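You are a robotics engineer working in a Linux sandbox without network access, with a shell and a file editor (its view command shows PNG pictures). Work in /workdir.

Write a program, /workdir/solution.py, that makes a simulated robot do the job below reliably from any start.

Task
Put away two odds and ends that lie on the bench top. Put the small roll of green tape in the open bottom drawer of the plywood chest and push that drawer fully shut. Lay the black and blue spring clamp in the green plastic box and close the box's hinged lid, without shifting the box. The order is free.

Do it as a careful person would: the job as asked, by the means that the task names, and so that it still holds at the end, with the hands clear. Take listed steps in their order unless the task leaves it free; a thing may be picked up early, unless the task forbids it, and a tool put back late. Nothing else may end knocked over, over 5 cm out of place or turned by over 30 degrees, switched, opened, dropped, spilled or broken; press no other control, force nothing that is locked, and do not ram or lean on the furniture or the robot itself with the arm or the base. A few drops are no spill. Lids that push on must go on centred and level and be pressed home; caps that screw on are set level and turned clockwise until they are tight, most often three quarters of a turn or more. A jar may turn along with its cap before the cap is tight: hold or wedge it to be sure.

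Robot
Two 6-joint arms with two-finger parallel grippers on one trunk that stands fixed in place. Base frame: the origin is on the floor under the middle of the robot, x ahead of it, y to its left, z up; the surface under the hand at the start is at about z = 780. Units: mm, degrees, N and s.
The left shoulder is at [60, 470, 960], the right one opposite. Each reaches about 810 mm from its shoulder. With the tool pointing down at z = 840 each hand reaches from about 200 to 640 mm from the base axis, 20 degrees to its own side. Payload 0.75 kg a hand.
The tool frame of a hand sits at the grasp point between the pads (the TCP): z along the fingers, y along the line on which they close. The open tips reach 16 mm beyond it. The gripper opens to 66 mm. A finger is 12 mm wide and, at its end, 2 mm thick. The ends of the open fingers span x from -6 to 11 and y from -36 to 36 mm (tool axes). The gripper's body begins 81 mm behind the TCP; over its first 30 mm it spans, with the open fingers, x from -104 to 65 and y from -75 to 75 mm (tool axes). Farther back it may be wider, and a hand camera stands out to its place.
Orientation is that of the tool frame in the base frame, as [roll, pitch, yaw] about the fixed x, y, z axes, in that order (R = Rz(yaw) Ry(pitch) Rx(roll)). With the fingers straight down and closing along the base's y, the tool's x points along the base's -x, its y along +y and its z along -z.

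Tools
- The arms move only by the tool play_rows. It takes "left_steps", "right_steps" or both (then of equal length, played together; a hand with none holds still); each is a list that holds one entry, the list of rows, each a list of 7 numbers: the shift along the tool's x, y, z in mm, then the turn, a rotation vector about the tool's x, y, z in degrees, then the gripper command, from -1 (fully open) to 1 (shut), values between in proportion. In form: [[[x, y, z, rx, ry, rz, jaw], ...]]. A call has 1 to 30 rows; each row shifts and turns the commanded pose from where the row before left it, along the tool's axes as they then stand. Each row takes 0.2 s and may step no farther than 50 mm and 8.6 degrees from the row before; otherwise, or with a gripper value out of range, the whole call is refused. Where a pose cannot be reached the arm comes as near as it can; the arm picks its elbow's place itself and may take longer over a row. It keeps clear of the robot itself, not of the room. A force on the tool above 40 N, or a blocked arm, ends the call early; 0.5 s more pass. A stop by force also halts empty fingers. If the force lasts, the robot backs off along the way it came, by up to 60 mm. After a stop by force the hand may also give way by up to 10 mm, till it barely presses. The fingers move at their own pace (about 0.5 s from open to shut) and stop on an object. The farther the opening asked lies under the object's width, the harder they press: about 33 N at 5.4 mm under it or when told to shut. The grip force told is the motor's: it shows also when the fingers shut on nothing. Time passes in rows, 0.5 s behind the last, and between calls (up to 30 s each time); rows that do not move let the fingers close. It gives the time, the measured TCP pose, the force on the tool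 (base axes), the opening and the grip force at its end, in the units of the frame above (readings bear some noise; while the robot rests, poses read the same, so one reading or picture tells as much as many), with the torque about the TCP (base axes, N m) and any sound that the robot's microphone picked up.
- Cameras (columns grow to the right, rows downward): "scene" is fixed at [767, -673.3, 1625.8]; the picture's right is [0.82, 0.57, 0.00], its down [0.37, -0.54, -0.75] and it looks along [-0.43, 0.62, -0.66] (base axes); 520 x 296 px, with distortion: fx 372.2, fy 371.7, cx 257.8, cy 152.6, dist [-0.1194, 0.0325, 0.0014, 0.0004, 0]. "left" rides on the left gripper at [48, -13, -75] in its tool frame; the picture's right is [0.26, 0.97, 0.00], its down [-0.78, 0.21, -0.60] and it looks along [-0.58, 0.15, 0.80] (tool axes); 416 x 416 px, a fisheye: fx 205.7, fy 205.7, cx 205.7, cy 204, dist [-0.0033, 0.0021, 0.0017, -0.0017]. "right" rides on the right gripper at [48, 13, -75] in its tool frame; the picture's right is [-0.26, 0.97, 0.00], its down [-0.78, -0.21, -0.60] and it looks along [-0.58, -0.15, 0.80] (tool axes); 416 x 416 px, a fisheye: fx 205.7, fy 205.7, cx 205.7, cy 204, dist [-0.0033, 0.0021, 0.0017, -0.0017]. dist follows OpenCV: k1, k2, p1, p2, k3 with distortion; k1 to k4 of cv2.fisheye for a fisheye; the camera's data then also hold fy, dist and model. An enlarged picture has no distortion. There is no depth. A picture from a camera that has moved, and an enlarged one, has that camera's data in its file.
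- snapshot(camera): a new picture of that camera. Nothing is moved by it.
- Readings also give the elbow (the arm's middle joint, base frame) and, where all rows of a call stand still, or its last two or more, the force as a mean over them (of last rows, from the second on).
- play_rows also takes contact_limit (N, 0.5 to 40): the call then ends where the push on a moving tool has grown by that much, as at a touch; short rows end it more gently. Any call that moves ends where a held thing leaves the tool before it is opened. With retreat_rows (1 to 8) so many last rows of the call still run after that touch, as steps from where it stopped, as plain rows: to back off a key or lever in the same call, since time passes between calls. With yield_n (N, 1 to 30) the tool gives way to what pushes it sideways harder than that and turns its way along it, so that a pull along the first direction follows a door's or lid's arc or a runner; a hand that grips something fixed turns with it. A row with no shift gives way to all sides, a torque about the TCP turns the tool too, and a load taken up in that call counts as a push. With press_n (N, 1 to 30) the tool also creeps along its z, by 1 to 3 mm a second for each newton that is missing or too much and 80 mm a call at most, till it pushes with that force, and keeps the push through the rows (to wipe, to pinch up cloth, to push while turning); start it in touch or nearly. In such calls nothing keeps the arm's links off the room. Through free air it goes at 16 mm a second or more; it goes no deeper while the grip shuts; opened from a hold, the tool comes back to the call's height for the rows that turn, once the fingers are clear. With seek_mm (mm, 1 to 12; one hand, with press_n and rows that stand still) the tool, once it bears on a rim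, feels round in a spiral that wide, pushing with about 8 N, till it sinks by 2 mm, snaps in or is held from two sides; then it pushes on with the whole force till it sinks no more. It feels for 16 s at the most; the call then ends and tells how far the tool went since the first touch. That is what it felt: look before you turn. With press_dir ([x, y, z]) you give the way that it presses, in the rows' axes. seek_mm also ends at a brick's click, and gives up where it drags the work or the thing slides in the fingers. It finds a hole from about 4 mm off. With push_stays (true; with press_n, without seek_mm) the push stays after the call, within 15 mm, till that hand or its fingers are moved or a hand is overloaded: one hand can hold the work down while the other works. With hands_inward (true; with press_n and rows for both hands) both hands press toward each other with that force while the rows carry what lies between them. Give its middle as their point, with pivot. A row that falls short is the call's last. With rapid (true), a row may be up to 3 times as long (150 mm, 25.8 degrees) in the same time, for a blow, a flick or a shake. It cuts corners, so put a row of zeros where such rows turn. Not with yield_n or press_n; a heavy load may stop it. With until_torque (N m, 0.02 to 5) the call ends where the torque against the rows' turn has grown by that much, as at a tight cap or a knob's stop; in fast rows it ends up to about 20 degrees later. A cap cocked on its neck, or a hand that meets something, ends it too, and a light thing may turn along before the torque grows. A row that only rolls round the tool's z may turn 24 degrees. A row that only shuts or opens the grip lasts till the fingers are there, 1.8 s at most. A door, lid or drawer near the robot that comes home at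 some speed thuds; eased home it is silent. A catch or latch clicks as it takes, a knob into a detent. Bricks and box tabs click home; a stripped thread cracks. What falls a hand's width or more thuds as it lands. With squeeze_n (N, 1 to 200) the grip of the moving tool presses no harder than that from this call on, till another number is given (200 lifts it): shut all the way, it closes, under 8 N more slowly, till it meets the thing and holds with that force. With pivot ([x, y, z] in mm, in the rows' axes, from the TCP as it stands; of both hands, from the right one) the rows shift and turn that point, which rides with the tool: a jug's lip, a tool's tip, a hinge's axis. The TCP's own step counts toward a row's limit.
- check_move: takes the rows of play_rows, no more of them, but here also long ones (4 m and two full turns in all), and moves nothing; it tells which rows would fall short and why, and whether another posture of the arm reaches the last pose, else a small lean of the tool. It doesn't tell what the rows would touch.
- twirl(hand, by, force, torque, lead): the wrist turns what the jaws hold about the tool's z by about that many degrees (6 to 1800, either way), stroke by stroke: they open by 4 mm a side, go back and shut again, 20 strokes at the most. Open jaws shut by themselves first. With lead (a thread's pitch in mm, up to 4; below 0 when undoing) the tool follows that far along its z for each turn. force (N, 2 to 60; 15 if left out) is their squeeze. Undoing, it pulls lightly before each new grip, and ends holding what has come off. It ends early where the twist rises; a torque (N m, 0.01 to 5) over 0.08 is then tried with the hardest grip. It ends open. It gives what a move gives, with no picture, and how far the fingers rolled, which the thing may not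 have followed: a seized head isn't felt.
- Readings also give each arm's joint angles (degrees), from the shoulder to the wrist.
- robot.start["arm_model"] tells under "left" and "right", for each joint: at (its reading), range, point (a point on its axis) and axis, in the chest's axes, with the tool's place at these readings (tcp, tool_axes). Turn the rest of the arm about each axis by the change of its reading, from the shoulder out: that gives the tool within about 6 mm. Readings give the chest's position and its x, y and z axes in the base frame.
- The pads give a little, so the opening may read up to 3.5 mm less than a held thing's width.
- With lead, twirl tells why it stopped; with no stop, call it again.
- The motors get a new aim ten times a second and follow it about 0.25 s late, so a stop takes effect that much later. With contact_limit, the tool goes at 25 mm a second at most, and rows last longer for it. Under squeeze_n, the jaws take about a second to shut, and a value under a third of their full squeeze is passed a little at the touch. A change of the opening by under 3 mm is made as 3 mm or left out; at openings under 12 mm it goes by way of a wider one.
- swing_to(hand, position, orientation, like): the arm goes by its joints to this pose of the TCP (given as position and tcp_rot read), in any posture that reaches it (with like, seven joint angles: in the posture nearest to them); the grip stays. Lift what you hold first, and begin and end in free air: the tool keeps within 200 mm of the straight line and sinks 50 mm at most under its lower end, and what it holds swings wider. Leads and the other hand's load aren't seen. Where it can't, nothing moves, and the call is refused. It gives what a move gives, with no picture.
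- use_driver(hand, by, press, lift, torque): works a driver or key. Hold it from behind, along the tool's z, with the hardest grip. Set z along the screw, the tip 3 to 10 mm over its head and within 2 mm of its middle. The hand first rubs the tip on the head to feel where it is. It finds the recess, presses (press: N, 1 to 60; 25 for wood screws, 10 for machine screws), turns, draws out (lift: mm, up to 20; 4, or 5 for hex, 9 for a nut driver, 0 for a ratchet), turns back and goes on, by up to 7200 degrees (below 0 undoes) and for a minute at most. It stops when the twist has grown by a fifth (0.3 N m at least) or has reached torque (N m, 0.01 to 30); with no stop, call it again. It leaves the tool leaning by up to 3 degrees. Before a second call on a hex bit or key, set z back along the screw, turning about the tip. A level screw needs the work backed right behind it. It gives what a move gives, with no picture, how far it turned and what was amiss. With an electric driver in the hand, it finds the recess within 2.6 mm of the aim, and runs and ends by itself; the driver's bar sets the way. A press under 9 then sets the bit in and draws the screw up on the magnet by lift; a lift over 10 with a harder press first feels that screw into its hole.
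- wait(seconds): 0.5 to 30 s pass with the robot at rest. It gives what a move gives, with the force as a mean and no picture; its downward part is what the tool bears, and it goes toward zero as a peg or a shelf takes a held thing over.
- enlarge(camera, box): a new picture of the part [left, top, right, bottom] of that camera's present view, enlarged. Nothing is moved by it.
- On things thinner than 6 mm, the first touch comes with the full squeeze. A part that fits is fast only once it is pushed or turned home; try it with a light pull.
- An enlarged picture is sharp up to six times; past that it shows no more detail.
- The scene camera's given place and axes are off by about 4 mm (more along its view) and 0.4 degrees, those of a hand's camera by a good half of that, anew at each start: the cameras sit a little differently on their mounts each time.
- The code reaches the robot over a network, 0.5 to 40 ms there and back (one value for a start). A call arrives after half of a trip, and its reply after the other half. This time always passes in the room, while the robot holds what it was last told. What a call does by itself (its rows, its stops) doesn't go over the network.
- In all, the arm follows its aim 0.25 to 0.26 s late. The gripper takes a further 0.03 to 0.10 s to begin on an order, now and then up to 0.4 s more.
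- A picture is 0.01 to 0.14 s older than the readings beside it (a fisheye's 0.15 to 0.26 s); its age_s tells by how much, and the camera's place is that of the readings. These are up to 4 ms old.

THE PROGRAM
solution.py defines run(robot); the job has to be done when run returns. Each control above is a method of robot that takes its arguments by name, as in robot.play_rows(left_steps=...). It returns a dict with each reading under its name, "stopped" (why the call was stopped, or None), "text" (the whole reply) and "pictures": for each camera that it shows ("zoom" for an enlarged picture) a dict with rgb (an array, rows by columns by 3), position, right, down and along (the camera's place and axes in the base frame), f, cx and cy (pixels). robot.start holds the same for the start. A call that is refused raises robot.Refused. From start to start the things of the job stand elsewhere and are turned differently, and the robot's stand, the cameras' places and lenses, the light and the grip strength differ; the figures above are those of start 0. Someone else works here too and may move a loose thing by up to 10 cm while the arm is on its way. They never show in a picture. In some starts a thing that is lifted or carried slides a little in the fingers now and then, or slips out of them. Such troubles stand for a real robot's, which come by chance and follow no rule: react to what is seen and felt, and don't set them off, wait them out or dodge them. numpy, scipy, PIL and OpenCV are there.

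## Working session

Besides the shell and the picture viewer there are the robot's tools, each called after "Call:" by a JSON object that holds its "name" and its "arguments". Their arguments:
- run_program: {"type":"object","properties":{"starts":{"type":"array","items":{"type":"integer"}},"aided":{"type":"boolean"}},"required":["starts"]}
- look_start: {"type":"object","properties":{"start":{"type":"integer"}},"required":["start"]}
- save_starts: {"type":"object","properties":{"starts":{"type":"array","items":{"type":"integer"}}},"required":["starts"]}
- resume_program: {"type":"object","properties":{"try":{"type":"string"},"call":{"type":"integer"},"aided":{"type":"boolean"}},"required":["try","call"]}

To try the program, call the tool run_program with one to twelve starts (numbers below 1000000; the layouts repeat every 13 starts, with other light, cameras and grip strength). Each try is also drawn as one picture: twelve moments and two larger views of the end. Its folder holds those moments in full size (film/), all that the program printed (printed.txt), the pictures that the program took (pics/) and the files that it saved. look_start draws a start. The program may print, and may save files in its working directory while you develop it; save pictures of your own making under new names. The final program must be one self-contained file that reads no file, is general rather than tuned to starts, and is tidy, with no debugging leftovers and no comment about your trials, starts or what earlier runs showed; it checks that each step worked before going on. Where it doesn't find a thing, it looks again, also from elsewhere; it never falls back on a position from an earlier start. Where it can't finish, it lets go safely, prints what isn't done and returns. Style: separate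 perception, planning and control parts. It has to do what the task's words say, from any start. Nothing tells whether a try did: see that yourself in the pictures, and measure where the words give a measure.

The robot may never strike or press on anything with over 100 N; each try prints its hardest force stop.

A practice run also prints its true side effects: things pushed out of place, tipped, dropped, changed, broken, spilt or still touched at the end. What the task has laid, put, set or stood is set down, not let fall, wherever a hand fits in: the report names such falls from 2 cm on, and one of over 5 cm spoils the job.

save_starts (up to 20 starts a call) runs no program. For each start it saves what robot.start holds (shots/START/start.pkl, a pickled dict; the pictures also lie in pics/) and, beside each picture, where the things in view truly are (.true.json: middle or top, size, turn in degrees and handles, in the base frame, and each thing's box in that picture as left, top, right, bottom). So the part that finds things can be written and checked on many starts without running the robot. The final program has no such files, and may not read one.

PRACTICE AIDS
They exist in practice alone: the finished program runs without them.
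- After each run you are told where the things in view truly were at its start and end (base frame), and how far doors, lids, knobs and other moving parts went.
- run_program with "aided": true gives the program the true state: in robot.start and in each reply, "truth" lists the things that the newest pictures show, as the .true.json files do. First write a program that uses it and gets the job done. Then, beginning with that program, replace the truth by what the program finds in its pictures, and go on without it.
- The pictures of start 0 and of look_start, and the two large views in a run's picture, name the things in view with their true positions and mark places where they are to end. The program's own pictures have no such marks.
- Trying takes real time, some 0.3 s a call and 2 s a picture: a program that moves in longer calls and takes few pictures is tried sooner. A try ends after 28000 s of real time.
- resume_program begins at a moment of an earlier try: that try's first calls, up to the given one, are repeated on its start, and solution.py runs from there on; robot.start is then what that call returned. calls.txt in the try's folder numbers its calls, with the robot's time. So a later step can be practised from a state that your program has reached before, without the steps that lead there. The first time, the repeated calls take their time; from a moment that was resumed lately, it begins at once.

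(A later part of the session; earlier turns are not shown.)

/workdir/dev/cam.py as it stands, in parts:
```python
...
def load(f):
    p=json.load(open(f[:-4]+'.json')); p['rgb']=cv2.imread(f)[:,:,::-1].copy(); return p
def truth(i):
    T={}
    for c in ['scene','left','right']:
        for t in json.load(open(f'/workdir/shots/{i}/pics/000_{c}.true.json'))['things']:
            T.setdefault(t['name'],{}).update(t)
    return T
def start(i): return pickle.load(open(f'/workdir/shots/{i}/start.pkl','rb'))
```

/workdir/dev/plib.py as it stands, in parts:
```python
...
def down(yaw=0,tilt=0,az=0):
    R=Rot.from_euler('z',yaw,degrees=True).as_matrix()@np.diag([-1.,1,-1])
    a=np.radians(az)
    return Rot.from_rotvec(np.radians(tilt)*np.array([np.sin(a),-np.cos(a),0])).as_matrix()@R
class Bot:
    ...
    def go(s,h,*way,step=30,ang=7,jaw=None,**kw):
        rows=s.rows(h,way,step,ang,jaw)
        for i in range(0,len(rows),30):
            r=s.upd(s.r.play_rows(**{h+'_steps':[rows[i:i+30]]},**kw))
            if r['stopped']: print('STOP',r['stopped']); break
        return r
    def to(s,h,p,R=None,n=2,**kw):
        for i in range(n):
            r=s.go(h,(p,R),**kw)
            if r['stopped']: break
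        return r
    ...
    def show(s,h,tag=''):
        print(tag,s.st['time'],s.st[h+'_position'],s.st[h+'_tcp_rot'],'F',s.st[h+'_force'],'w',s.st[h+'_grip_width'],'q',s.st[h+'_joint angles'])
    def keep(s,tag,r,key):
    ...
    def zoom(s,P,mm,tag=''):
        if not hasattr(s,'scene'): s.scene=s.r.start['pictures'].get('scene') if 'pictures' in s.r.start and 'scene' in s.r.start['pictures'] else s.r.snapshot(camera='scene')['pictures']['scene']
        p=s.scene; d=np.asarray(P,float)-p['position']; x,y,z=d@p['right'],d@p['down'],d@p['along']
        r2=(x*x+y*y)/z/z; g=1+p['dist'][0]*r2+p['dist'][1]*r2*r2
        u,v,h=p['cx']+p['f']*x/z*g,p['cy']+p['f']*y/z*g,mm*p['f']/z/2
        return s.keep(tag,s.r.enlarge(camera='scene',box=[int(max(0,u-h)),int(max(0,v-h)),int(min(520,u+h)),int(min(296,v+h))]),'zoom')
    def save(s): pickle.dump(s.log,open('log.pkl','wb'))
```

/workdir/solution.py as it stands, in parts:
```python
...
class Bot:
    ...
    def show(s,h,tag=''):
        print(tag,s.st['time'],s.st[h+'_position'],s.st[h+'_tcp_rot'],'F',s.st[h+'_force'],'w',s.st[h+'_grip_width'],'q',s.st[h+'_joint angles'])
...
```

```bash
cd /workdir
mkdir -p src; cat > src/a_base.py <<'E'
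"""Put the tape in the drawer and the clamp in the box, then shut both.

Parts: geometry, models of the things, perception, planning, control, the job.
Units are mm, degrees and N; poses are 4x4 matrices in the base frame.
"""
import itertools

import cv2
import numpy as np
from scipy.spatial import ConvexHull
from scipy.spatial.transform import Rotation

# --------------------------------------------------------------------------
# Geometry
# --------------------------------------------------------------------------

UP = np.array([0.0, 0.0, 1.0])


def unit(v):
    v = np.asarray(v, float)
    return v / (np.linalg.norm(v, axis=-1, keepdims=True) + 1e-12)


def turn(vector):
    """Rotation matrix of a rotation vector in degrees."""
    return cv2.Rodrigues(np.radians(np.asarray(vector, float)))[0]


def turn_vector(rotation):
    return Rotation.from_matrix(rotation).as_rotvec(degrees=True)


def heading(yaw):
    return np.array([np.cos(np.radians(yaw)), np.sin(np.radians(yaw)), 0.0])


def yaw_of(v):
    return float(np.degrees(np.arctan2(v[1], v[0])))


def wrap(angle):
    return (angle + 180.0) % 360.0 - 180.0


def pose(position=(0, 0, 0), rotation=None):
    frame = np.eye(4)
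    frame[:3, 3] = position
    if rotation is not None:
        frame[:3, :3] = rotation
    return frame


def level_pose(x, y, z, yaw):
    return pose((x, y, z), turn((0, 0, yaw)))


def inverse(frame):
    return pose(-frame[:3, :3].T @ frame[:3, 3], frame[:3, :3].T)


def apply(frame, points):
    return np.asarray(points, float) @ frame[:3, :3].T + frame[:3, 3]


def shifted(frame, offset):
    return pose(frame[:3, 3] + offset, frame[:3, :3])


def turn_about(point, vector):
    """The motion that turns space about a point."""
    rotation = turn(vector)
    return pose(point - rotation @ point, rotation)


class Solid:
    """A convex body of one colour, given by its corner points."""

    def __init__(self, corners, colour):
        self.corners = np.asarray(corners, float)
        self.colour = colour
        hull = ConvexHull(self.corners)
        self.planes = np.unique(hull.equations.round(5), axis=0)
        ends, sides = [], []
        for i, (facet, neighbours) in enumerate(zip(hull.simplices, hull.neighbors)):
            for k, j in enumerate(neighbours):
                normals = hull.equations[[i, j], :3]
                if i < j and normals[0] @ normals[1] < 0.9999:
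                    ends.append(self.corners[np.delete(facet, k)])
                    sides.append(normals)
        self.ends, self.sides = np.array(ends), np.array(sides)

    def outline(self, eye, spacing):
        """Points on the silhouette as seen from eye, with tangents and outward directions."""
        facing = np.einsum("nkj,nj->nk", self.sides, eye - self.ends[:, 0]) > 0
        chosen = facing[:, 0] != facing[:, 1]
        ends, sides = self.ends[chosen], self.sides[chosen]
        spans = ends[:, 1] - ends[:, 0]
        counts = np.maximum(1, np.linalg.norm(spans, axis=1) / spacing).astype(int)
        edge = np.repeat(np.arange(len(ends)), counts)
        share = (np.arange(len(edge)) - (np.cumsum(counts) - counts)[edge] + 0.5) / counts[edge]
        points = ends[edge, 0] + share[:, None] * spans[edge]
        tangents = unit(spans[edge])
        outward = unit(np.cross(tangents, points - eye))
        outward *= np.sign(np.sum(outward * sides[edge].sum(1), 1))[:, None]
        return points, tangents, outward

    def hit(self, eye, rays):
        """How far each ray runs till it enters the body (inf where it misses)."""
        rate = rays @ self.planes[:, :3].T
        rate[np.abs(rate) < 1e-9] = 1e-9
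        reach = -(self.planes[:, :3] @ eye + self.planes[:, 3]) / rate
        enter = np.where(rate < 0, reach, -np.inf).max(1)
        leave = np.where(rate > 0, reach, np.inf).min(1)
        return np.where((enter < leave) & (enter > 0), enter, np.inf)


def block(xs, ys, zs, colour):
    return Solid(list(itertools.product(xs, ys, zs)), colour)


def ring(half_x, half_y, radius, z, steps=4):
    """Corner points of a rounded rectangle."""
    points = []
    for k, (sx, sy) in enumerate([(1, 1), (-1, 1), (-1, -1), (1, -1)]):
        for angle in 90 * k + np.linspace(0, 90, steps + 1):
            points.append(radius * heading(angle) + [sx * (half_x - radius), sy * (half_y - radius), z])
    return np.unique(np.round(points, 6), axis=0)


def disc(radius, low, high, colour):
    return Solid(np.vstack([ring(radius, radius, radius, z, 8) for z in (low, high)]), colour)


E
cat > src/c_camera.py <<'E'
# --------------------------------------------------------------------------
# Perception: pictures
# --------------------------------------------------------------------------

# How strongly each colour shows in each colour channel; None is the background.
LEVELS = {
    "green": {"green": 1.0},
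    "blue": {"blue": 1.0},
    "wood": {"wood": 1.0, "panel": -0.3},
}
MIXES = {"green": (-0.5, 1.0, -0.5), "blue": (-0.5, -0.5, 1.0), "wood": (1.0, 0.0, -1.0)}


class View:
    """One picture with its camera; tool is the hand's pose for a hand camera."""

    def __init__(self, picture, tool=None, opening=0.0):
        self.eye = np.array(picture["position"], float)
        self.axes = np.array([picture["right"], picture["down"], picture["along"]], float)
        self.focal = np.array([picture["f"], picture.get("fy", picture["f"])])
        self.centre = np.array([picture["cx"], picture["cy"]])
        self.model = picture.get("model")
        self.dist = np.array(picture.get("dist", np.zeros(5)), float)
        self.rgb = np.asarray(picture["rgb"], np.float32)
        self.size = np.array(self.rgb.shape[1::-1])
        self.tool, self.opening = tool, opening
        self.channels = {}

    def project(self, points):
        local = (np.asarray(points, float) - self.eye) @ self.axes.T
        flat, depth = local[..., :2], local[..., 2:]
        if self.model == "fisheye":
            radius = np.linalg.norm(flat, axis=-1, keepdims=True) + 1e-9
            angle = np.arctan2(radius, depth)
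            flat = flat / radius * angle * self._fisheye_gain(np.minimum(angle, 1.3))
        else:
            flat = flat / np.maximum(depth, 1e-3)
            if self.model:
                flat = flat + self._distortion(np.clip(flat, -1.5, 1.5))
        return flat * self.focal + self.centre

    def rays(self, pixels):
        flat = (np.asarray(pixels, float) - self.centre) / self.focal
        if self.model == "fisheye":
            angle = bent = np.linalg.norm(flat, axis=-1, keepdims=True) + 1e-9
            for _ in range(4):
                angle = bent / self._fisheye_gain(angle)
            return np.concatenate([flat / bent * np.sin(angle), np.cos(angle)], -1) @ self.axes
        straight = flat
        for _ in range(8 if self.model else 0):
            straight = flat - self._distortion(straight)
        return unit(np.concatenate([straight, np.ones_like(flat[..., :1])], -1)) @ self.axes

    def _fisheye_gain(self, angle):
        return np.polyval([*self.dist[3::-1], 1.0], angle ** 2)

    def _distortion(self, flat):
        k1, k2, p1, p2, k3 = self.dist
        x, y = flat[..., 0], flat[..., 1]
        r2 = x * x + y * y
        gain = r2 * (k1 + r2 * (k2 + r2 * k3))
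        return np.stack([x * gain + 2 * p1 * x * y + p2 * (r2 + 2 * x * x),
                         y * gain + 2 * p2 * x * y + p1 * (r2 + 2 * y * y)], -1)

    def on_level(self, pixels, z):
        """Where the pixels' rays meet the level plane at height z."""
        rays = self.rays(pixels)
        return self.eye + rays * (z - self.eye[2]) / np.minimum(rays[..., 2:], -1e-3)

    def inside(self, pixels, margin=2.0):
        ok = np.all((pixels >= margin) & (pixels <= self.size - 1 - margin), axis=-1)
        if self.model == "fisheye":
            ok &= np.linalg.norm((pixels - self.centre) / self.focal, axis=-1) < 1.04
        return ok

    def channel(self, name):
        if name not in self.channels:
            self.channels[name] = cv2.GaussianBlur(self.rgb @ np.float32(MIXES[name]), (0, 0), 0.8)
        return self.channels[name]


def sample(image, pixels):
    """Interpolated values of an image at a two-dimensional array of pixels."""
    pixels = np.clip(pixels, -1e4, 1e4).astype(np.float32)
    return cv2.remap(image, pixels[..., 0], pixels[..., 1], cv2.INTER_LINEAR, borderMode=cv2.BORDER_REPLICATE)


def first_hits(parts, eye, rays):
    """Distance to, and colour of, the first of the placed solids that each ray meets."""
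    distance = np.full(len(rays), np.inf)
    colours = np.full(len(rays), None, object)
    for solid, frame in parts:
        reach = solid.hit(apply(inverse(frame), eye), rays @ frame[:3, :3])
        nearer = reach < distance
        distance[nearer], colours[nearer] = reach[nearer], solid.colour
    return distance, colours


class Edges:
    """The visible colour borders of a placed model in one view, and where they show."""

    def __init__(self, view, parts, others, channel, spacing):
        self.view, self.channel = view, channel
        levels = LEVELS[channel]
        found = []
        for index, (solid, frame) in enumerate(parts):
            local, tangents, outward = solid.outline(apply(inverse(frame), view.eye), spacing)
            found.append((np.full(len(local), index), local, apply(frame, local), tangents @ frame[:3, :3].T,
                          outward @ frame[:3, :3].T, np.full(len(local), levels.get(solid.colour, 0.0))))
        part, local, points, tangents, outward, level = map(np.concatenate, zip(*found))
        distance = np.linalg.norm(points - view.eye, axis=1)
        beside = points + outward * (1.5 * distance / view.focal[0])[:, None]
        behind, colours = first_hits(parts + others, view.eye, unit(beside - view.eye))
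        before, _ = first_hits(parts + others, view.eye, unit(points - view.eye))
        step = level - np.array([levels.get(colour, 0.0) for colour in colours])
        pixels = view.project(points)
        normals = unit(view.project(points + tangents) - pixels)[:, ::-1] * [1, -1]
        normals *= np.sign(np.sum(normals * (view.project(beside) - pixels), 1))[:, None]
        keep = (step != 0) & (np.minimum(behind, before) > distance - 6) & view.inside(pixels)
        self.part, self.local = part[keep], local[keep]
        self.pixels, self.normals, self.step = pixels[keep], normals[keep], step[keep]
        self.mm_per_pixel = distance[keep] / view.focal[0]
        self.found = np.zeros(len(self.step), bool)
        self.offsets = np.zeros(len(self.step))

    def search(self, reach_mm, least=2.0):
        """Look along each normal for the border, up to reach_mm away."""
        if not len(self.step):
            return self
        reach = np.clip(reach_mm / self.mm_per_pixel, 2.5, 40.0)
        shifts = np.arange(-int(reach.max()) - 2, int(reach.max()) + 3, dtype=float)
        line = self.pixels[:, None] + shifts[:, None] * self.normals[:, None]
        along = self.normals[:, None, ::-1] * [1, -1]
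        profile = np.mean([sample(self.view.channel(self.channel), line + k * along) for k in (-1.5, 0, 1.5)], 0)
        drop = (profile[:, :-2] - profile[:, 2:]) / 2 * np.sign(self.step)[:, None]
        shifts = shifts[1:-1]
        peaks = (drop >= np.roll(drop, 1, 1)) & (drop >= np.roll(drop, -1, 1))
        peaks &= (np.abs(shifts) <= reach[:, None]) & self.view.inside(line[:, 1:-1])
        merit = np.where(peaks, drop * (1 - 0.5 * (shifts / reach[:, None]) ** 2), -1.0)
        best = np.clip(merit.argmax(1), 1, len(shifts) - 2)
        rows = np.arange(len(best))
        left, top, right = (drop[rows, best + k] for k in (-1, 0, 1))
        self.offsets = shifts[best] + np.clip((right - left) / (2 * (2 * top - left - right) + 1e-6), -0.5, 0.5)
        self.found = (merit[rows, best] > 0) & (top > least)
        return self

    def misses(self, frames):
        """Pixels between the found borders and the model with its parts at these frames."""
        frames = np.asarray(frames)[self.part]
        points = np.einsum("nij,nj->ni", frames[:, :3, :3], self.local) + frames[:, :3, 3]
        moved = np.sum((self.view.project(points) - self.pixels) * self.normals, 1)
        return (moved - self.offsets)[self.found]


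def robust_fit(misses, start, prior, spread, scale, rounds=6):
    """Least squares that discounts misses beyond scale and holds the values near their prior."""
    values = np.array(start, float)
    for _ in range(rounds):
        now = misses(values)
        slopes = np.array([misses(values + 0.01 * e) - now for e in np.eye(len(values))]).T / 0.01
        weights = 0.25 / (1 + (now / scale) ** 2) ** 2
        normal = slopes.T @ (slopes * weights[:, None]) + np.diag(1 / spread ** 2)
        step = np.linalg.solve(normal, slopes.T @ (weights * now) + (values - prior) / spread ** 2)
        values -= step
        if np.abs(step).max() < 0.02:
            break
    return values


E
cat > dev/cal.py <<'E'
import sys; sys.path.insert(0,'/workdir/dev')
exec(open('/workdir/src/a_base.py').read()); exec(open('/workdir/src/c_camera.py').read())
import pickle, json
from cam import truth, start
np.set_printoptions(precision=1,suppress=True,linewidth=200)
D0=dict(t=11,W=131,zt=985,zb=800,zs=975,Ws=128,zsb=800,xc=260,z2=995,Wc=150,ztop=1300,xf=497)
def chest(d,x,y):
    F=level_pose(d['xf']+x-659,y,0,0)
    return [(block((0,d['t']),(-d['W'],d['W']),(d['zb'],d['zt']),'panel'),F),
            (block((d['t'],d['xc']+5),(-d['Ws'],d['Ws']),(d['zsb'],d['zs']),'wood'),F),
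            (block((d['xc'],d['xc']+d['t']),(-d['W'],d['W']),(d['z2'],d['ztop']-20),'panel'),F),
            (block((d['xc']+1,d['xc']+340),(-d['Wc'],d['Wc']),(780,d['ztop']),'wood'),F)]
TAPE=[disc(31,0,19,'green'),disc(20.5,18.9,19.1,'cream')]
BASE=Solid(np.vstack([ring(101,65,20,0),ring(103,67,21,4),ring(105,69,22,43)]),'green')
LID=Solid(np.vstack([ring(105,69,22,0),ring(105,69,22,15),ring(96,60,15,24)])+[0,-72,0],'green')
def boxparts(T):
    b=T['green box']; F=level_pose(*b['top'][:2],780,b['yaw']); 
    return [(BASE,F),(LID,F@pose((0,71,44),turn((-T['plastic box lid']['now'],0,0))))]
def fingers(view):
    if view.tool is None: return []
    out=[]; w=view.opening/2
    for s in(1,-1):
        pts=[(x,s*y,z) for z,xs,ys in[(18,(-8,13),(w-1,w+4)),(-40,(-27,31),(w+1,w+27)),(-74,(-27,28),(w+2,w+29))] for x in xs for y in ys]
        out.append((Solid(pts,'dark'),view.tool))
    out.append((block((-115,28),(-80,80),(-100,-70),'dark'),view.tool))
    return out
def mkview(e,hand=None):
    if hand is None: return View(e['pic'])
    st=e['st']; return View(e['pic'],pose(st[hand+'_position'],Rotation.from_euler('xyz',st[hand+'_tcp_rot'],degrees=True).as_matrix()),st[hand+'_grip_width'])
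def draw(view,edges,sc=1):
    im=cv2.resize(view.rgb[:,:,::-1].astype(np.uint8),None,fx=sc,fy=sc,interpolation=cv2.INTER_CUBIC)
    for E in edges:
        for p,n,o,f in zip(E.pixels,E.normals,E.offsets,E.found):
            cv2.circle(im,tuple(int(round(a)) for a in (p+.5)*sc-.5),1 if sc>1 else 0,(0,0,255) if f else (0,255,255),-1)
    return im
def world(T,d):
    dr=T['odds and ends drawer']; x,y=dr['centre'][:2] if 'centre' in dr else (dr['top'][0]+7,dr['top'][1])
    tp=T['spare insulating tape']['centre']
    return chest(d,x,y), boxparts(T)+[(s,level_pose(tp[0],tp[1],780,0)) for s in TAPE]
def err(view,v):
    # motion that takes true world into the reading frame
    c=view.eye if view.tool is None else view.tool[:3,3]
    return pose(v[:3])@turn_about(c,v[3:6])
def fitcam(view,T,d,v0=np.zeros(6),reaches=(40,25,15,8,4,3),spread=None):
    A,B=world(T,d); v=np.array(v0,float)
    spread=np.array([6,6,6,4,4,4.] if view.tool is not None else [4,4,6,.5,.5,.5]) if spread is None else spread
    for reach in reaches:
        M=err(view,v); a=[(s,M@f) for s,f in A]; b=[(s,M@f) for s,f in B]; g=fingers(view)
        E=[Edges(view,a,b+g,'wood',10).search(reach),Edges(view,b,a+g,'green',6).search(reach)]
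        def ms(v):
            M=err(view,v); return np.r_[E[0].misses([M@f for s,f in A]),E[1].misses([M@f for s,f in B])]
        v=robust_fit(ms,v,np.zeros(6),spread,max(1.5,reach/np.median(np.r_[E[0].mm_per_pixel,E[1].mm_per_pixel])/2))
    m=ms(v)
    return v,E,np.mean(np.abs(m)<1)*len(m)/max(1,len(E[0].found)+len(E[1].found))
if __name__=='__main__':
    ims=[]
    for i in (1,9,11):
        L=pickle.load(open(f'/workdir/runs/004_start{i}/log.pkl','rb')); T=truth(i)
        for e in L[:3]:
            view=mkview(e); v,E,q=fitcam(view,T,D0); print(i,e['tag'],v,q); ims.append(draw(view,E))
    cv2.imwrite('t.png',np.vstack([np.hstack([cv2.resize(a,(520,296)) for a in ims[k:k+3]]) for k in(0,3,6)]))
E
cd dev; time python3 cal.py
```

```text
1 drawer [-3.8  3.5  0.3 -0.2 -0.4 -0.1] 0.7164179104477612
1 chest [-2.8  2.1 -3.2  0.1 -0.2 -0.1] 0.6168831168831169
1 box [-2.3  4.2 -3.7 -0.1 -0.2 -0.1] 0.5772727272727274
9 drawer [-0.4 -2.1  1.4 -0.1  0.  -0.3] 0.34439834024896265
9 chest [-0.6 -0.8  1.8 -0.2  0.1 -0.2] 0.39209726443769
9 box [-0.5 -1.   1.6 -0.2 -0.1 -0.1] 0.18385650224215247
11 drawer [-2.7  2.8 -5.1  0.2  0.3  0. ] 0.48148148148148145
11 chest [-3.9  4.   0.9  0.2  0.1  0.1] 0.5732009925558313
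11 box [-3.9  3.8 -9.   0.3  0.2  0.1] 0.45188284518828453
real	0m1.274s
user	0m1.053s
sys	0m0.223s
```

View /workdir/dev/t.png

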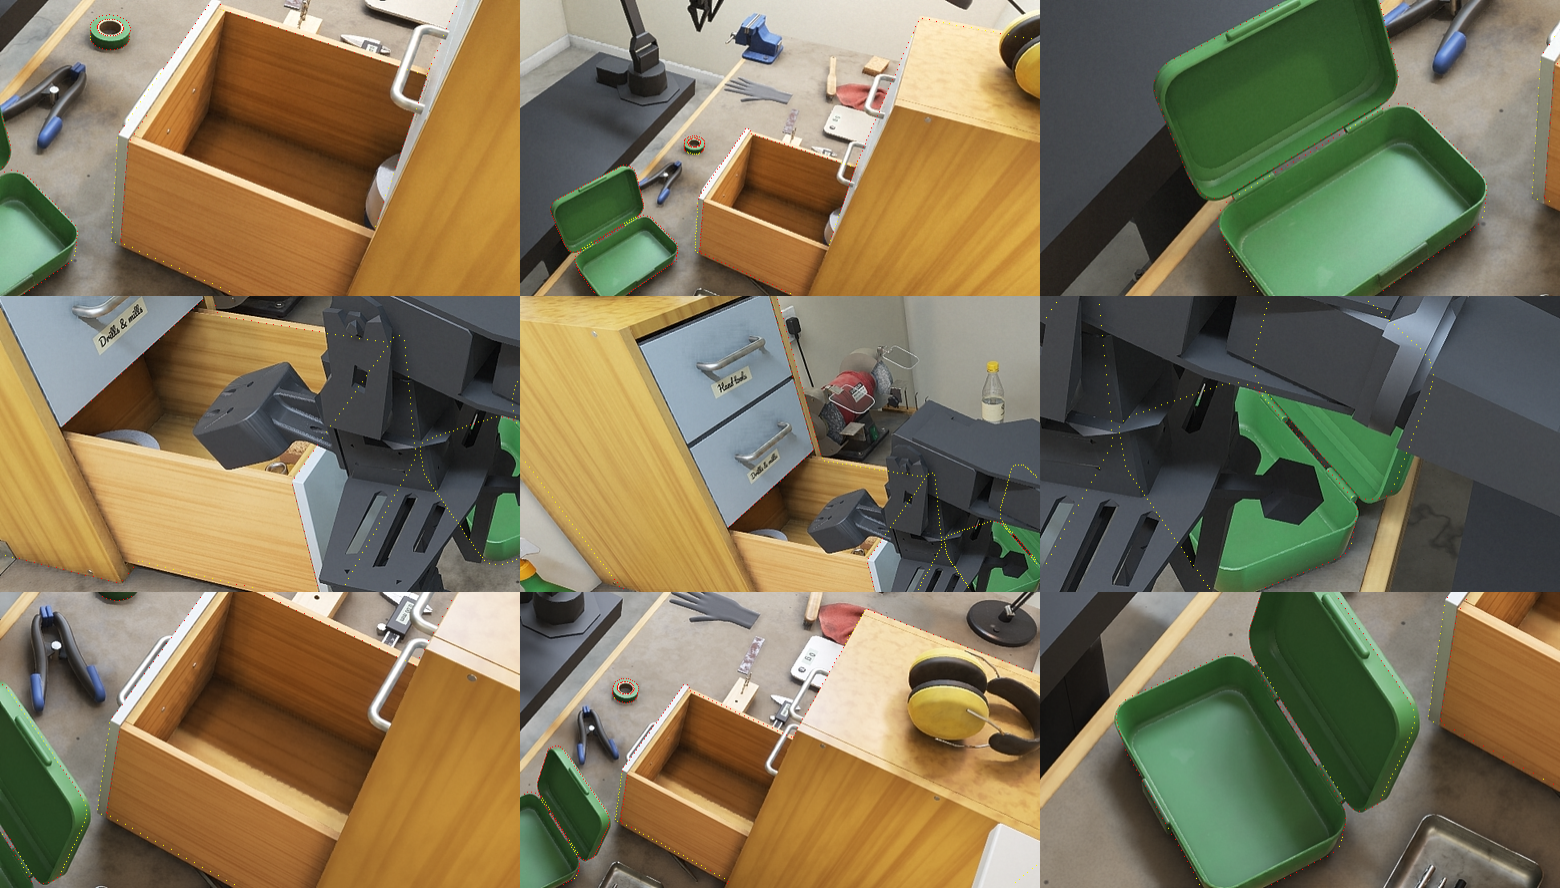

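```bash
cd /workdir/dev; cat > cal2.py <<'E'
from cal import *
import cal
D=dict(D0); D.update(lt=24,lw=105,ll=69,hy=71,hz=44,lo=72,bw=105,bl=69,bh=43)
keys=list(D)
def bounds(d):
    return [((0,d['t']),(-d['W'],d['W']),(d['zb'],d['zt'])),((d['t'],d['xc']+5),(-d['Ws'],d['Ws']),(d['zsb'],d['zs'])),((d['xc'],d['xc']+d['t']),(-d['W'],d['W']),(d['z2'],d['ztop']-20)),((d['xc']+1,d['xc']+340),(-d['Wc'],d['Wc']),(780,d['ztop']))]
def aff(b0,b1):
    M=np.eye(4)
    for k in range(3):
        s=(b1[k][1]-b1[k][0])/(b0[k][1]-b0[k][0]); M[k,k]=s; M[k,3]=b1[k][0]-s*b0[k][0]
    return M
def bb(d): return [((-d['bw'],d['bw']),(-d['bl'],d['bl']),(0,d['bh'])),((-d['lw'],d['lw']),(-d['lo']-d['ll'],-d['lo']+d['ll']),(0,d['lt']))]
Dinit=dict(D); B0=[cal.BASE.corners,cal.LID.corners]
def setbox(d):
    cal.BASE,cal.LID=[Solid(apply(aff(a,b),c),'green') for a,b,c in zip(bb(Dinit),bb(d),B0)]
def bp(T,d=None):
    d=d or D
    b=T['green box']; F=level_pose(*b['top'][:2],780,b['yaw'])
    return [(cal.BASE,F),(cal.LID,F@pose((0,d['hy'],d['hz']),turn((-T['plastic box lid']['now'],0,0))))]
cal.boxparts=bp
views=[]
for i in (1,9,11):
    L=pickle.load(open(f'/workdir/runs/004_start{i}/log.pkl','rb')); T=truth(i)
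    if i!=9:
        for e in L[:5]: views.append(dict(v=mkview(e),T=T,g=('s',i),e=e))
    for k,e in enumerate(L[5:]):
        h='left' if k<15 else 'right'
        views.append(dict(v=mkview(e,h),T=T,g=(h,i,k),e=e))
for e in pickle.load(open('/workdir/runs/003_start4/log.pkl','rb'))[:5]: views.append(dict(v=mkview(e),T=truth(4),g=('s',4),e=e))
for i in range(20): views.append(dict(v=View(start(i)['pictures']['scene']),T=truth(i),g=('s',i),e=None))
X={}
for w in views:
    if w['g'] not in X:
        best=None
        for v0 in ([np.zeros(6)] if w['g'][0]=='s' else [np.zeros(6)]+[np.r_[0,0,0,a] for a in np.vstack([np.eye(3),-np.eye(3)])*3.5]):
            v,E,q=fitcam(w['v'],w['T'],D,v0)
            if best is None or q>best[1]: best=(v,q)
        X[w['g']]=best[0]; w['q']=best[1]
G=list(X); nd=len(keys)
for reach in (8,6,4,4,3,3):
    setbox(D)
    N=np.zeros((nd+6*len(G),)*2); r=np.zeros(len(N))
    for w in views:
        view,T,v=w['v'],w['T'],X[w['g']]; A,B=world(T,D); M=err(view,v)
        a=[(s,M@f) for s,f in A]; b=[(s,M@f) for s,f in B]; g=fingers(view)
        E=[Edges(view,a,b+g,'wood',10).search(reach),Edges(view,b,a+g,'green',6).search(reach)]; w['E']=E
        def ms(x):
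            d=dict(zip(keys,x[:nd])); M=err(view,x[nd:])
            fa=[M@shifted(f,[d['xf']-D['xf'],0,0])@aff(p,q) for (s,f),p,q in zip(A,bounds(D),bounds(d))]
            fb=[M@f@aff(p,q) for (s,f),p,q in zip(bp(T,d),bb(D),bb(d))]+[M@f for s,f in B[2:]]
            return np.r_[E[0].misses(fa),E[1].misses(fb)]
        x=np.r_[[D[k] for k in keys],v]; m=ms(x); w['q']=np.sum(np.abs(m)<1)/max(1,len(E[0].found)+len(E[1].found)); w['n']=len(m)
        if not len(m): continue
        J=np.array([ms(x+.01*e)-m for e in np.eye(len(x))]).T/.01; wt=.5/(1+(m/1.)**2)**2
        idx=np.r_[np.arange(nd),nd+6*G.index(w['g'])+np.arange(6)]
        N[np.ix_(idx,idx)]+=J.T@(J*wt[:,None]); r[idx]+=J.T@(wt*m)
    sp=np.r_[np.full(nd,10.),np.concatenate([[4,4,6,.5,.5,.5] if g[0]=='s' else [8,8,8,4,4,4] for g in G])]
    x=np.r_[[D[k]-Dinit[k] for k in keys],np.concatenate([X[g] for g in G])]
    st=np.linalg.solve(N+np.diag(1/sp**2),r+x/sp**2)
    for k,s in zip(keys,st): D[k]-=s
    for j,g in enumerate(G): X[g]=X[g]-st[nd+6*j:nd+6*j+6]
print({k:round(float(v),1) for k,v in D.items()})
pickle.dump((D,[(w['g'],X[w['g']],w['q'],w['n'],w['e']['st'] if w['e'] else None) for w in views]),open('cal.pkl','wb'))
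for w in views:
    if w['g'][0]!='s' and w['g'][1]==11: print(w['g'],X[w['g']],round(w['q'],2),w['n'],np.array(w['e']['st'][w['g'][0]+'_joint angles'])[[0,1,3,4,5,6]].round().astype(int))
sel=[w for w in views if w['g'][0]!='s' and w['g'][1]==11]
ims=[draw(w['v'],w['E']) for w in [sel[k] for k in (0,1,3,4,6,10,11,12,13,25,26,28)]]
cv2.imwrite('t.png',np.vstack([np.hstack(ims[k:k+4]) for k in(0,4,8)]))
E
time python3 cal2.py
```

```text
{'t': 12.8, 'W': 130.2, 'zt': 982.7, 'zb': 795.2, 'zs': 970.3, 'Ws': 130.9, 'zsb': 795.5, 'xc': 260.7, 'z2': 992.0, 'Wc': 148.8, 'ztop': 1301.5, 'xf': 494.2, 'lt': 27.3, 'lw': 104.3, 'll': 68.2, 'hy': 71.2, 'hz': 38.1, 'lo': 75.2, 'bw': 103.7, 'bl': 67.4, 'bh': 40.6}
('left', 11, 0) [ 3.8 -9.3 -1.2 -1.1 -3.8 -0.8] 0.84 169 [ 36 -12  95   0  96  36]
('left', 11, 1) [  1.4 -13.9  -1.8  -2.3  -3.3  -0.5] 0.89 240 [ 53   9  70   0 100  53]
('left', 11, 2) [ 3.3 -8.9 -1.2 -1.1 -3.9 -0.8] 0.88 187 [ 35 -12  95   0  96  35]
('left', 11, 3) [ 2.9 -1.7 -3.7 -1.4 -4.2 -0.9] 0.99 95 [ 35 -12  96   0  96  96]
('left', 11, 4) [ 2.  -1.  -3.3 -1.2 -3.6 -0.7] 1.0 80 [ 35 -12  96   0  96 155]
('left', 11, 5) [ 3.  -1.5 -3.2 -1.  -3.1 -0.8] 1.0 72 [ 35 -12  95   0  97 175]
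('left', 11, 6) [ 3.  -1.2 -2.7 -1.  -3.1 -0.6] 1.0 72 [ 34 -12  95   1  96 175]
('left', 11, 7) [ 2.9 -1.3 -3.2 -1.  -3.1 -0.8] 1.0 72 [ 34 -12  95   1  96 175]
('left', 11, 8) [ 2.8 -8.2 -1.9 -1.2 -3.9 -1.2] 0.83 154 [ 35 -12 107   0  85  35]
('left', 11, 9) [ 5.3 -8.6 -0.5 -3.3 -2.3 -0.8] 0.76 174 [57 16 72  0 92 57]
('left', 11, 10) [ -2.5 -13.8   3.   -2.7  -3.3  -0.6] 0.76 323 [60 29 49  0 86 60]
('left', 11, 11) [ -4.8 -17.3   3.4  -2.3  -2.5  -0.7] 0.87 151 [ 60  29  50   0  86 -30]
('left', 11, 12) [ -0.  -13.1   5.6  -1.1  -3.9  -0.8] 0.95 228 [41  7 81  0 67 12]
('left', 11, 13) [ -6.9 -11.6   4.8  -1.   -3.8  -0.8] 0.89 213 [ 42   7  81   0  67 -78]
('left', 11, 14) [ 3.4 -8.9 -1.4 -1.1 -3.9 -0.8] 0.82 187 [ 35 -12  95   0  96  36]
('right', 11, 15) [-2.   1.   1.4  0.6 -0.4 -1.7] 0.62 76 [ 36 -12  95   0  96  35]
('right', 11, 16) [-2.6 -2.7  2.5  0.1  0.4 -2. ] 0.78 213 [ 53   9  70   0 100  53]
('right', 11, 17) [-2.3  1.1  1.1  0.6 -0.4 -1.7] 0.63 76 [ 35 -12  95   0  97  36]
('right', 11, 18) [ 1.1 -3.3  4.   1.   1.  -2. ] 0.76 76 [ 35 -12  96   0  96  96]
('right', 11, 19) [-1.7 -3.   1.6  0.8 -0.2 -1.7] 0.95 62 [ 35 -12  96   0  96 155]
('right', 11, 20) [-1.4 -1.8  4.   0.6 -0.4 -1.9] 0.85 65 [ 35 -12  96   0  96 175]
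('right', 11, 21) [-1.2 -1.3  4.1  0.5 -0.5 -1.7] 0.83 66 [ 34 -12  96   0  96 175]
('right', 11, 22) [-1.2 -1.9  3.7  0.6 -0.5 -1.6] 0.81 66 [ 34 -12  96   1  96 175]
('right', 11, 23) [-1.8  0.1  5.1  1.3  0.1 -3.2] 0.54 65 [ 36 -12 107   0  85  35]
('right', 11, 24) [-0.4 -1.9  3.  -0.2  0.8 -1.9] 0.84 211 [57 17 72  0 92 57]
('right', 11, 25) [-1.1  0.9 -0.7 -0.4  0.6 -1.9] 0.87 356 [60 29 50  0 86 60]
('right', 11, 26) [ 1.   0.8  0.1 -0.4  0.6 -1.9] 0.77 297 [ 60  29  50   0  86 -30]
('right', 11, 27) [ 0.6 -0.2  1.3  0.2  1.  -1.8] 0.7 276 [41  7 80  0 67 11]
('right', 11, 28) [ 2.3 -0.1  2.5  0.2  0.8 -1.7] 0.78 295 [ 42   7  81   0  67 -78]
('right', 11, 29) [-2.1  0.9  0.9  0.6 -0.4 -1.6] 0.62 77 [ 35 -12  96   0  97  35]
real	0m53.240s
user	0m52.802s
sys	0m0.596s
```

View /workdir/dev/t.png

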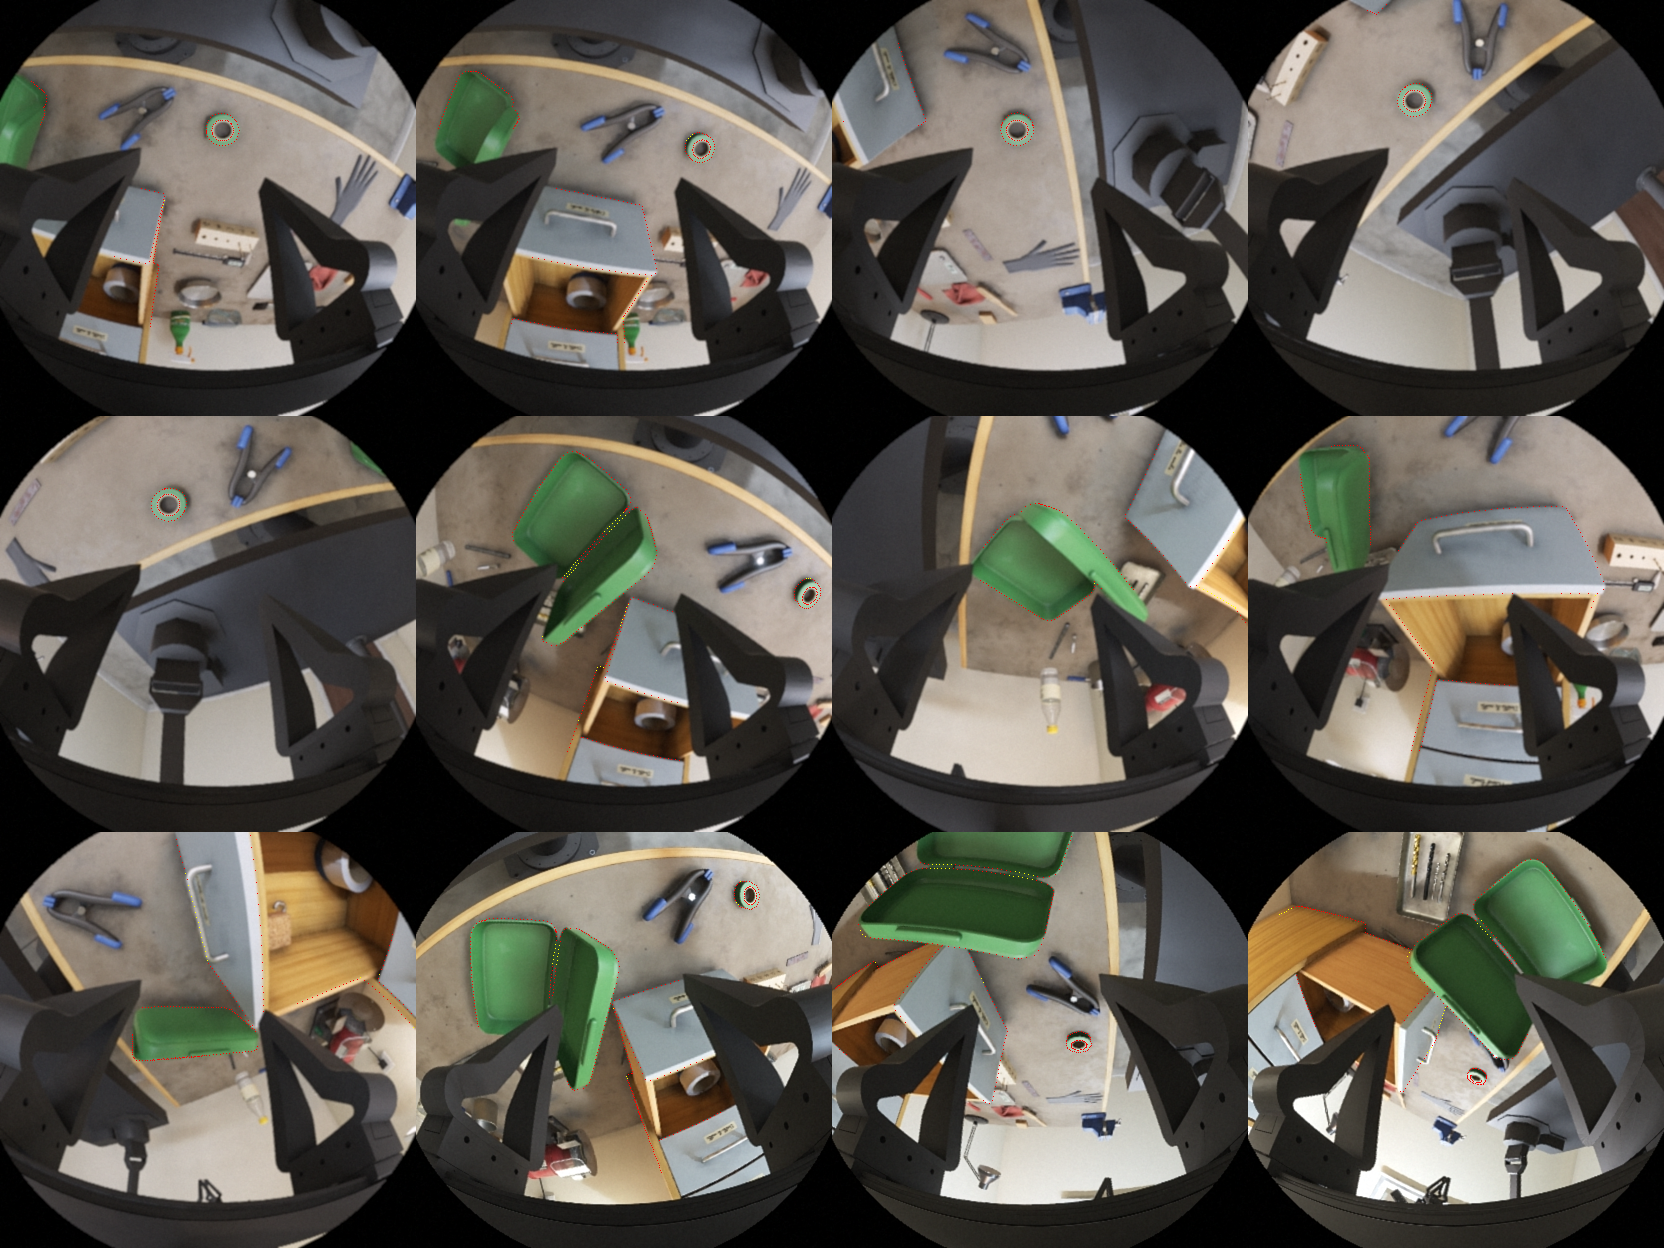

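```bash
cd /workdir/dev
cat > cal3.py <<'E'
from cal import *
from scipy.optimize import least_squares
D,V=pickle.load(open('cal.pkl','rb'))
def fk(am,q,dq):
    M=np.eye(4)
    for j in range(7):
        if j==2: continue
        M=M@turn_about(np.array(am['point'][j])+[0,0,960],np.array(am['axis'][j])*(q[j]-am['at'][j]+dq[j]))
    return M@pose(np.array(am['tcp'])+[0,0,960],np.array(am['tool_axes']).T)
for i in (1,9,11):
  for h in('left','right'):
    am=start(i)['arm_model'][h]
    S=[(x,st) for g,x,q,n,st in V if g[0]==h and g[1]==i and n>140 and q>.6]
    def res(p):
        out=[]
        for x,st in S:
            q=np.array(st[h+'_joint angles']); Tr=pose(st[h+'_position'],Rotation.from_euler('xyz',st[h+'_tcp_rot'],degrees=True).as_matrix())
            M=pose(x[:3])@turn_about(Tr[:3,3],x[3:]); Tt=inverse(M)@Tr
            dq=np.insert(p[:6],2,0); Tm=fk(am,q,dq)@inverse(fk(am,q,0*dq))@Tr@pose(p[6:9],turn(p[9:12]))
            out.append(np.r_[Tm[:3,3]-Tt[:3,3],turn_vector(Tm[:3,:3]@Tt[:3,:3].T)*5])
        return np.r_[np.ravel(out),p[:6]/3,p[6:9]/1.5,p[9:]/.2]
    s=least_squares(res,np.zeros(12),loss='soft_l1',f_scale=2)
    r=s.fun[:-12].reshape(-1,6)/[1,1,1,5,5,5]
    print(i,h,len(S),'dq',s.x[:6],'mount',s.x[6:],'rms',np.sqrt((r**2).mean(0)),'raw',np.sqrt(np.mean([x**2 for x,_ in S],0)))
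    x,st=S[0]; print('   fk check',fk(am,np.array(st[h+'_joint angles']),np.zeros(7))[:3,3]-st[h+'_position'])
E
python3 cal3.py
```

```text
1 left 10 dq [-0.1  0.6 -0.4 -0.4  1.2 -0.1] mount [ 1.2 -2.5 -0.2 -0.2  0.1 -0. ] rms [0.6 1.3 0.9 0.2 0.1 0.1] raw [1.3 2.4 2.8 1.4 0.7 0.1]
   fk check [-0.1 -0.1  0.4]
1 right 6 dq [-1.  -0.2  1.5  2.  -0.3  2.4] mount [-0.6  1.5 -0.4  0.1 -0.2  0. ] rms [0.9 1.2 1.4 0.3 0.2 0.1] raw [1.5 3.2 6.4 1.2 2.4 3.1]
   fk check [-0.1  0.3  0.3]
9 left 13 dq [-2.   0.8 -0.2  4.4  0.6 -1. ] mount [ 3.7 -0.4 -5.2 -0.  -0.5  0. ] rms [1.5 2.3 1.  0.5 0.2 0.2] raw [3.9 4.4 2.2 2.5 3.5 0.6]
   fk check [ 0.  -0.4 -0. ]
9 right 6 dq [ 0.4 -1.7  3.   0.3 -3.4 -1.3] mount [ 0.5 -1.6  1.5 -0.3 -0.  -0. ] rms [1.2 1.7 1.4 0.2 0.2 0.1] raw [3.2 2.2 3.1 1.9 1.3 1.7]
   fk check [ 0.  -0.2 -0.3]
11 left 10 dq [-1.6  1.  -1.4  1.5  4.2 -0.6] mount [ 1.   1.4 -0.5 -0.2 -0.2  0. ] rms [2.8 1.8 1.2 0.3 0.4 0.1] raw [ 3.9 11.7  2.9  1.9  3.5  0.8]
   fk check [ 0.1 -0.3 -0.1]
11 right 6 dq [-0.  -0.4  1.2 -0.  -1.2 -1.9] mount [-0.9  1.3 -0.9  0.  -0.2 -0. ] rms [0.6 1.4 0.8 0.2 0.2 0.1] raw [1.6 1.4 2.  0.3 0.7 1.9]
   fk check [0.2 0.3 0.2]
```

```bash
cd /workdir/dev
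cat > p4.py <<'E'
def run(robot):
    b=Bot(robot); out=open('log.txt','w')
    def say(*a): print(*a,file=out,flush=True)
    T={t['name']:t for t in robot.start['truth']}
    cam=robot.start['pictures']['scene']['position']
    # wrist shape: left arm
    for P,tilt in [((440,470,880),0),((520,470,900),35)]:
        b.to('left',P,down(0,tilt,0),n=2); b.zoom(np.array(P)+[-120,0,170],330,'wrist')
    b.to('left',[300,420,1000],down(),n=1)
    h='right'; L=T['plastic box lid']; piv=np.array(L['pivot']); c=np.array(T['green box']['top'])
    back=unit([piv[0]-c[0],piv[1]-c[1],0]); up=np.array([0,0,1.])
    def pt(th,r,off):
        a=np.radians(th); return piv+r*(-np.cos(a)*back+np.sin(a)*up)+off*(np.sin(a)*back+np.cos(a)*up)
    R=frame([0,0,-1],np.cross(back,up)); 
    if R[0,0]>0: R=frame([0,0,-1],-np.cross(back,up))
    b.to(h,pt(105,115,55)+[0,0,120],R,jaw=1,n=1); b.to(h,pt(105,115,55)+[0,0,16],R,n=2)
    def rep(tag):
        b.zoom(piv+[0,0,50],260,tag); t={t['name']:t for t in b.log[-1]['truth']}
        say(tag,b.st[h+'_position'],b.st[h+'_force'],t.get('plastic box lid',{}).get('now'),t.get('plastic box',{}).get('centre'),t.get('plastic box',{}).get('yaw'),[l for l in b.st['text'].split('\n') if 'sound' in l or 'hear' in l])
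    rep('behind')
    for th in (100,90,80,70,60,45,30,15,5):
        b.go(h,(pt(th,115,28)+[0,0,16],R),step=8); rep('th%d'%th)
    for dz in (0,-4,-8,-12,-16,-20,-24):
        b.go(h,(pt(0,115,32)+[0,0,16+dz],R),step=4); rep('dz%d'%dz)
    b.go(h,(pt(0,115,120),R)); rep('up')
    b.to(h,[280,-430,1130],down(),n=1)
    h='left'
    az=np.degrees(np.arctan2(230-470,650-60))
    R=down(az,65,az)
    b.to(h,np.array([450,235,930]),R,jaw=1,n=2)
    for x in (480,520,560,620,680,720,735,742,749,756,763):
        b.go(h,([x,235,930],R),step=10); b.zoom((650,150,900),400,'x%d'%x); t={t['name']:t for t in b.log[-1]['truth']}
        say(x,b.st[h+'_position'],b.st[h+'_force'],t.get('odds and ends drawer',{}).get('now'),[l for l in b.st['text'].split('\n') if 'sound' in l or 'hear' in l],b.st[h+'_joint angles'])
    b.go(h,([600,235,960],R))
    b.save()
E
cat plib.py p4.py > ../solution.py
```

```text
(no output)
```

Call:
{"name": "run_program", "arguments": {"starts": [4], "aided": true}}

```text
start 4: the program ran to its end; ended at 59 s after 71 calls; force stops 3, the hardest at 52 N; side effects: none; picture: runs/005_start4/film.png
truly, at the start (base frame, mm): spare insulating tape middle [299.0, 347.0, 789.0], turned -110.0 degrees; odds and ends drawer middle [659.0, 150.0, 874.0], slid to 260.0 (shut 0.0, open 285.0); spring clamp middle [398.0, 206.0, 792.0], turned 76.0 degrees; green box top [373.0, -91.0, 784.0], turned 153.0 degrees; plastic box lid middle [323.0, -191.0, 890.0], turned to 105.0 degrees (shut 0.0, open 105.0); plastic box middle [373.0, -91.0, 801.0], turned 153.0 degrees
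truly, at the end (base frame, mm): spare insulating tape middle [299.0, 347.0, 789.0], turned -110.0 degrees; odds and ends drawer middle [919.0, 150.0, 874.0], slid to -0.0 (shut 0.0, open 285.0); spring clamp middle [398.0, 206.0, 792.0], turned 76.0 degrees; green box top [370.0, -94.0, 784.0], turned 153.0 degrees; plastic box lid middle [371.0, -92.0, 847.0], turned to -0.0 degrees (shut 0.0, open 105.0); digital caliper middle [669.0, 445.0, 784.0], turned -90.0 degrees; centre punch middle [650.0, 20.0, 785.0], turned -22.0 degrees; drill drawer middle [921.0, 150.0, 1051.0], slid to 0.0 (shut 0.0, open 285.0); drill stand middle [575.0, 450.0, 800.0], turned -90.0 degrees; steel parts dish middle [850.0, 450.0, 801.0], turned -90.0 degrees; lid middle [535.0, -525.0, 990.0], turned -70.0 degrees; caliper slider middle [679.0, 512.0, 787.0], slid to 0.0 (shut 0.0, open 140.0); hand tool drawer middle [921.0, 150.0, 1198.0], slid to 0.0 (shut 0.0, open 285.0); duct tape middle [1062.0, 205.0, 855.0], turned -90.0 degrees; water bottle middle [535.0, -525.0, 886.0], turned -70.0 degrees; masking tape middle [1065.0, 205.0, 818.0], turned -90.0 degrees
truly, parts that move: odds and ends drawer slides from 0 (shut) to 285 (open) mm: 260 at the start, -0 to 260 on the way, -0 at the end; plastic box lid turns from 0 (shut) to 105 (open) degrees: 105 at the start, -0 to 105 on the way, -0 at the end; caliper slider slides from 0 (shut) to 140 (open) mm: 0 at the start, 0 to 0 on the way, 0 at the end; drill drawer slides from 0 (shut) to 285 (open) mm: 0 at the start, 0 to 0 on the way, 0 at the end; hand tool drawer slides from 0 (shut) to 285 (open) mm: 0 at the start, 0 to 0 on the way, 0 at the end
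STOP stopped in row 4 (right hand): the force on the tool passed its limit at 40 N (the readings are from after the stop); the commanded pose is now the measured one
STOP stopped in row 5 (left hand): the force on the tool passed its limit at 52 N (the readings are from after the stop); the commanded pose is now the measured one
STOP stopped in row 3 (left hand): the force on the tool passed its limit at 51 N (the readings are from after the stop); the commanded pose is now the measured one
```

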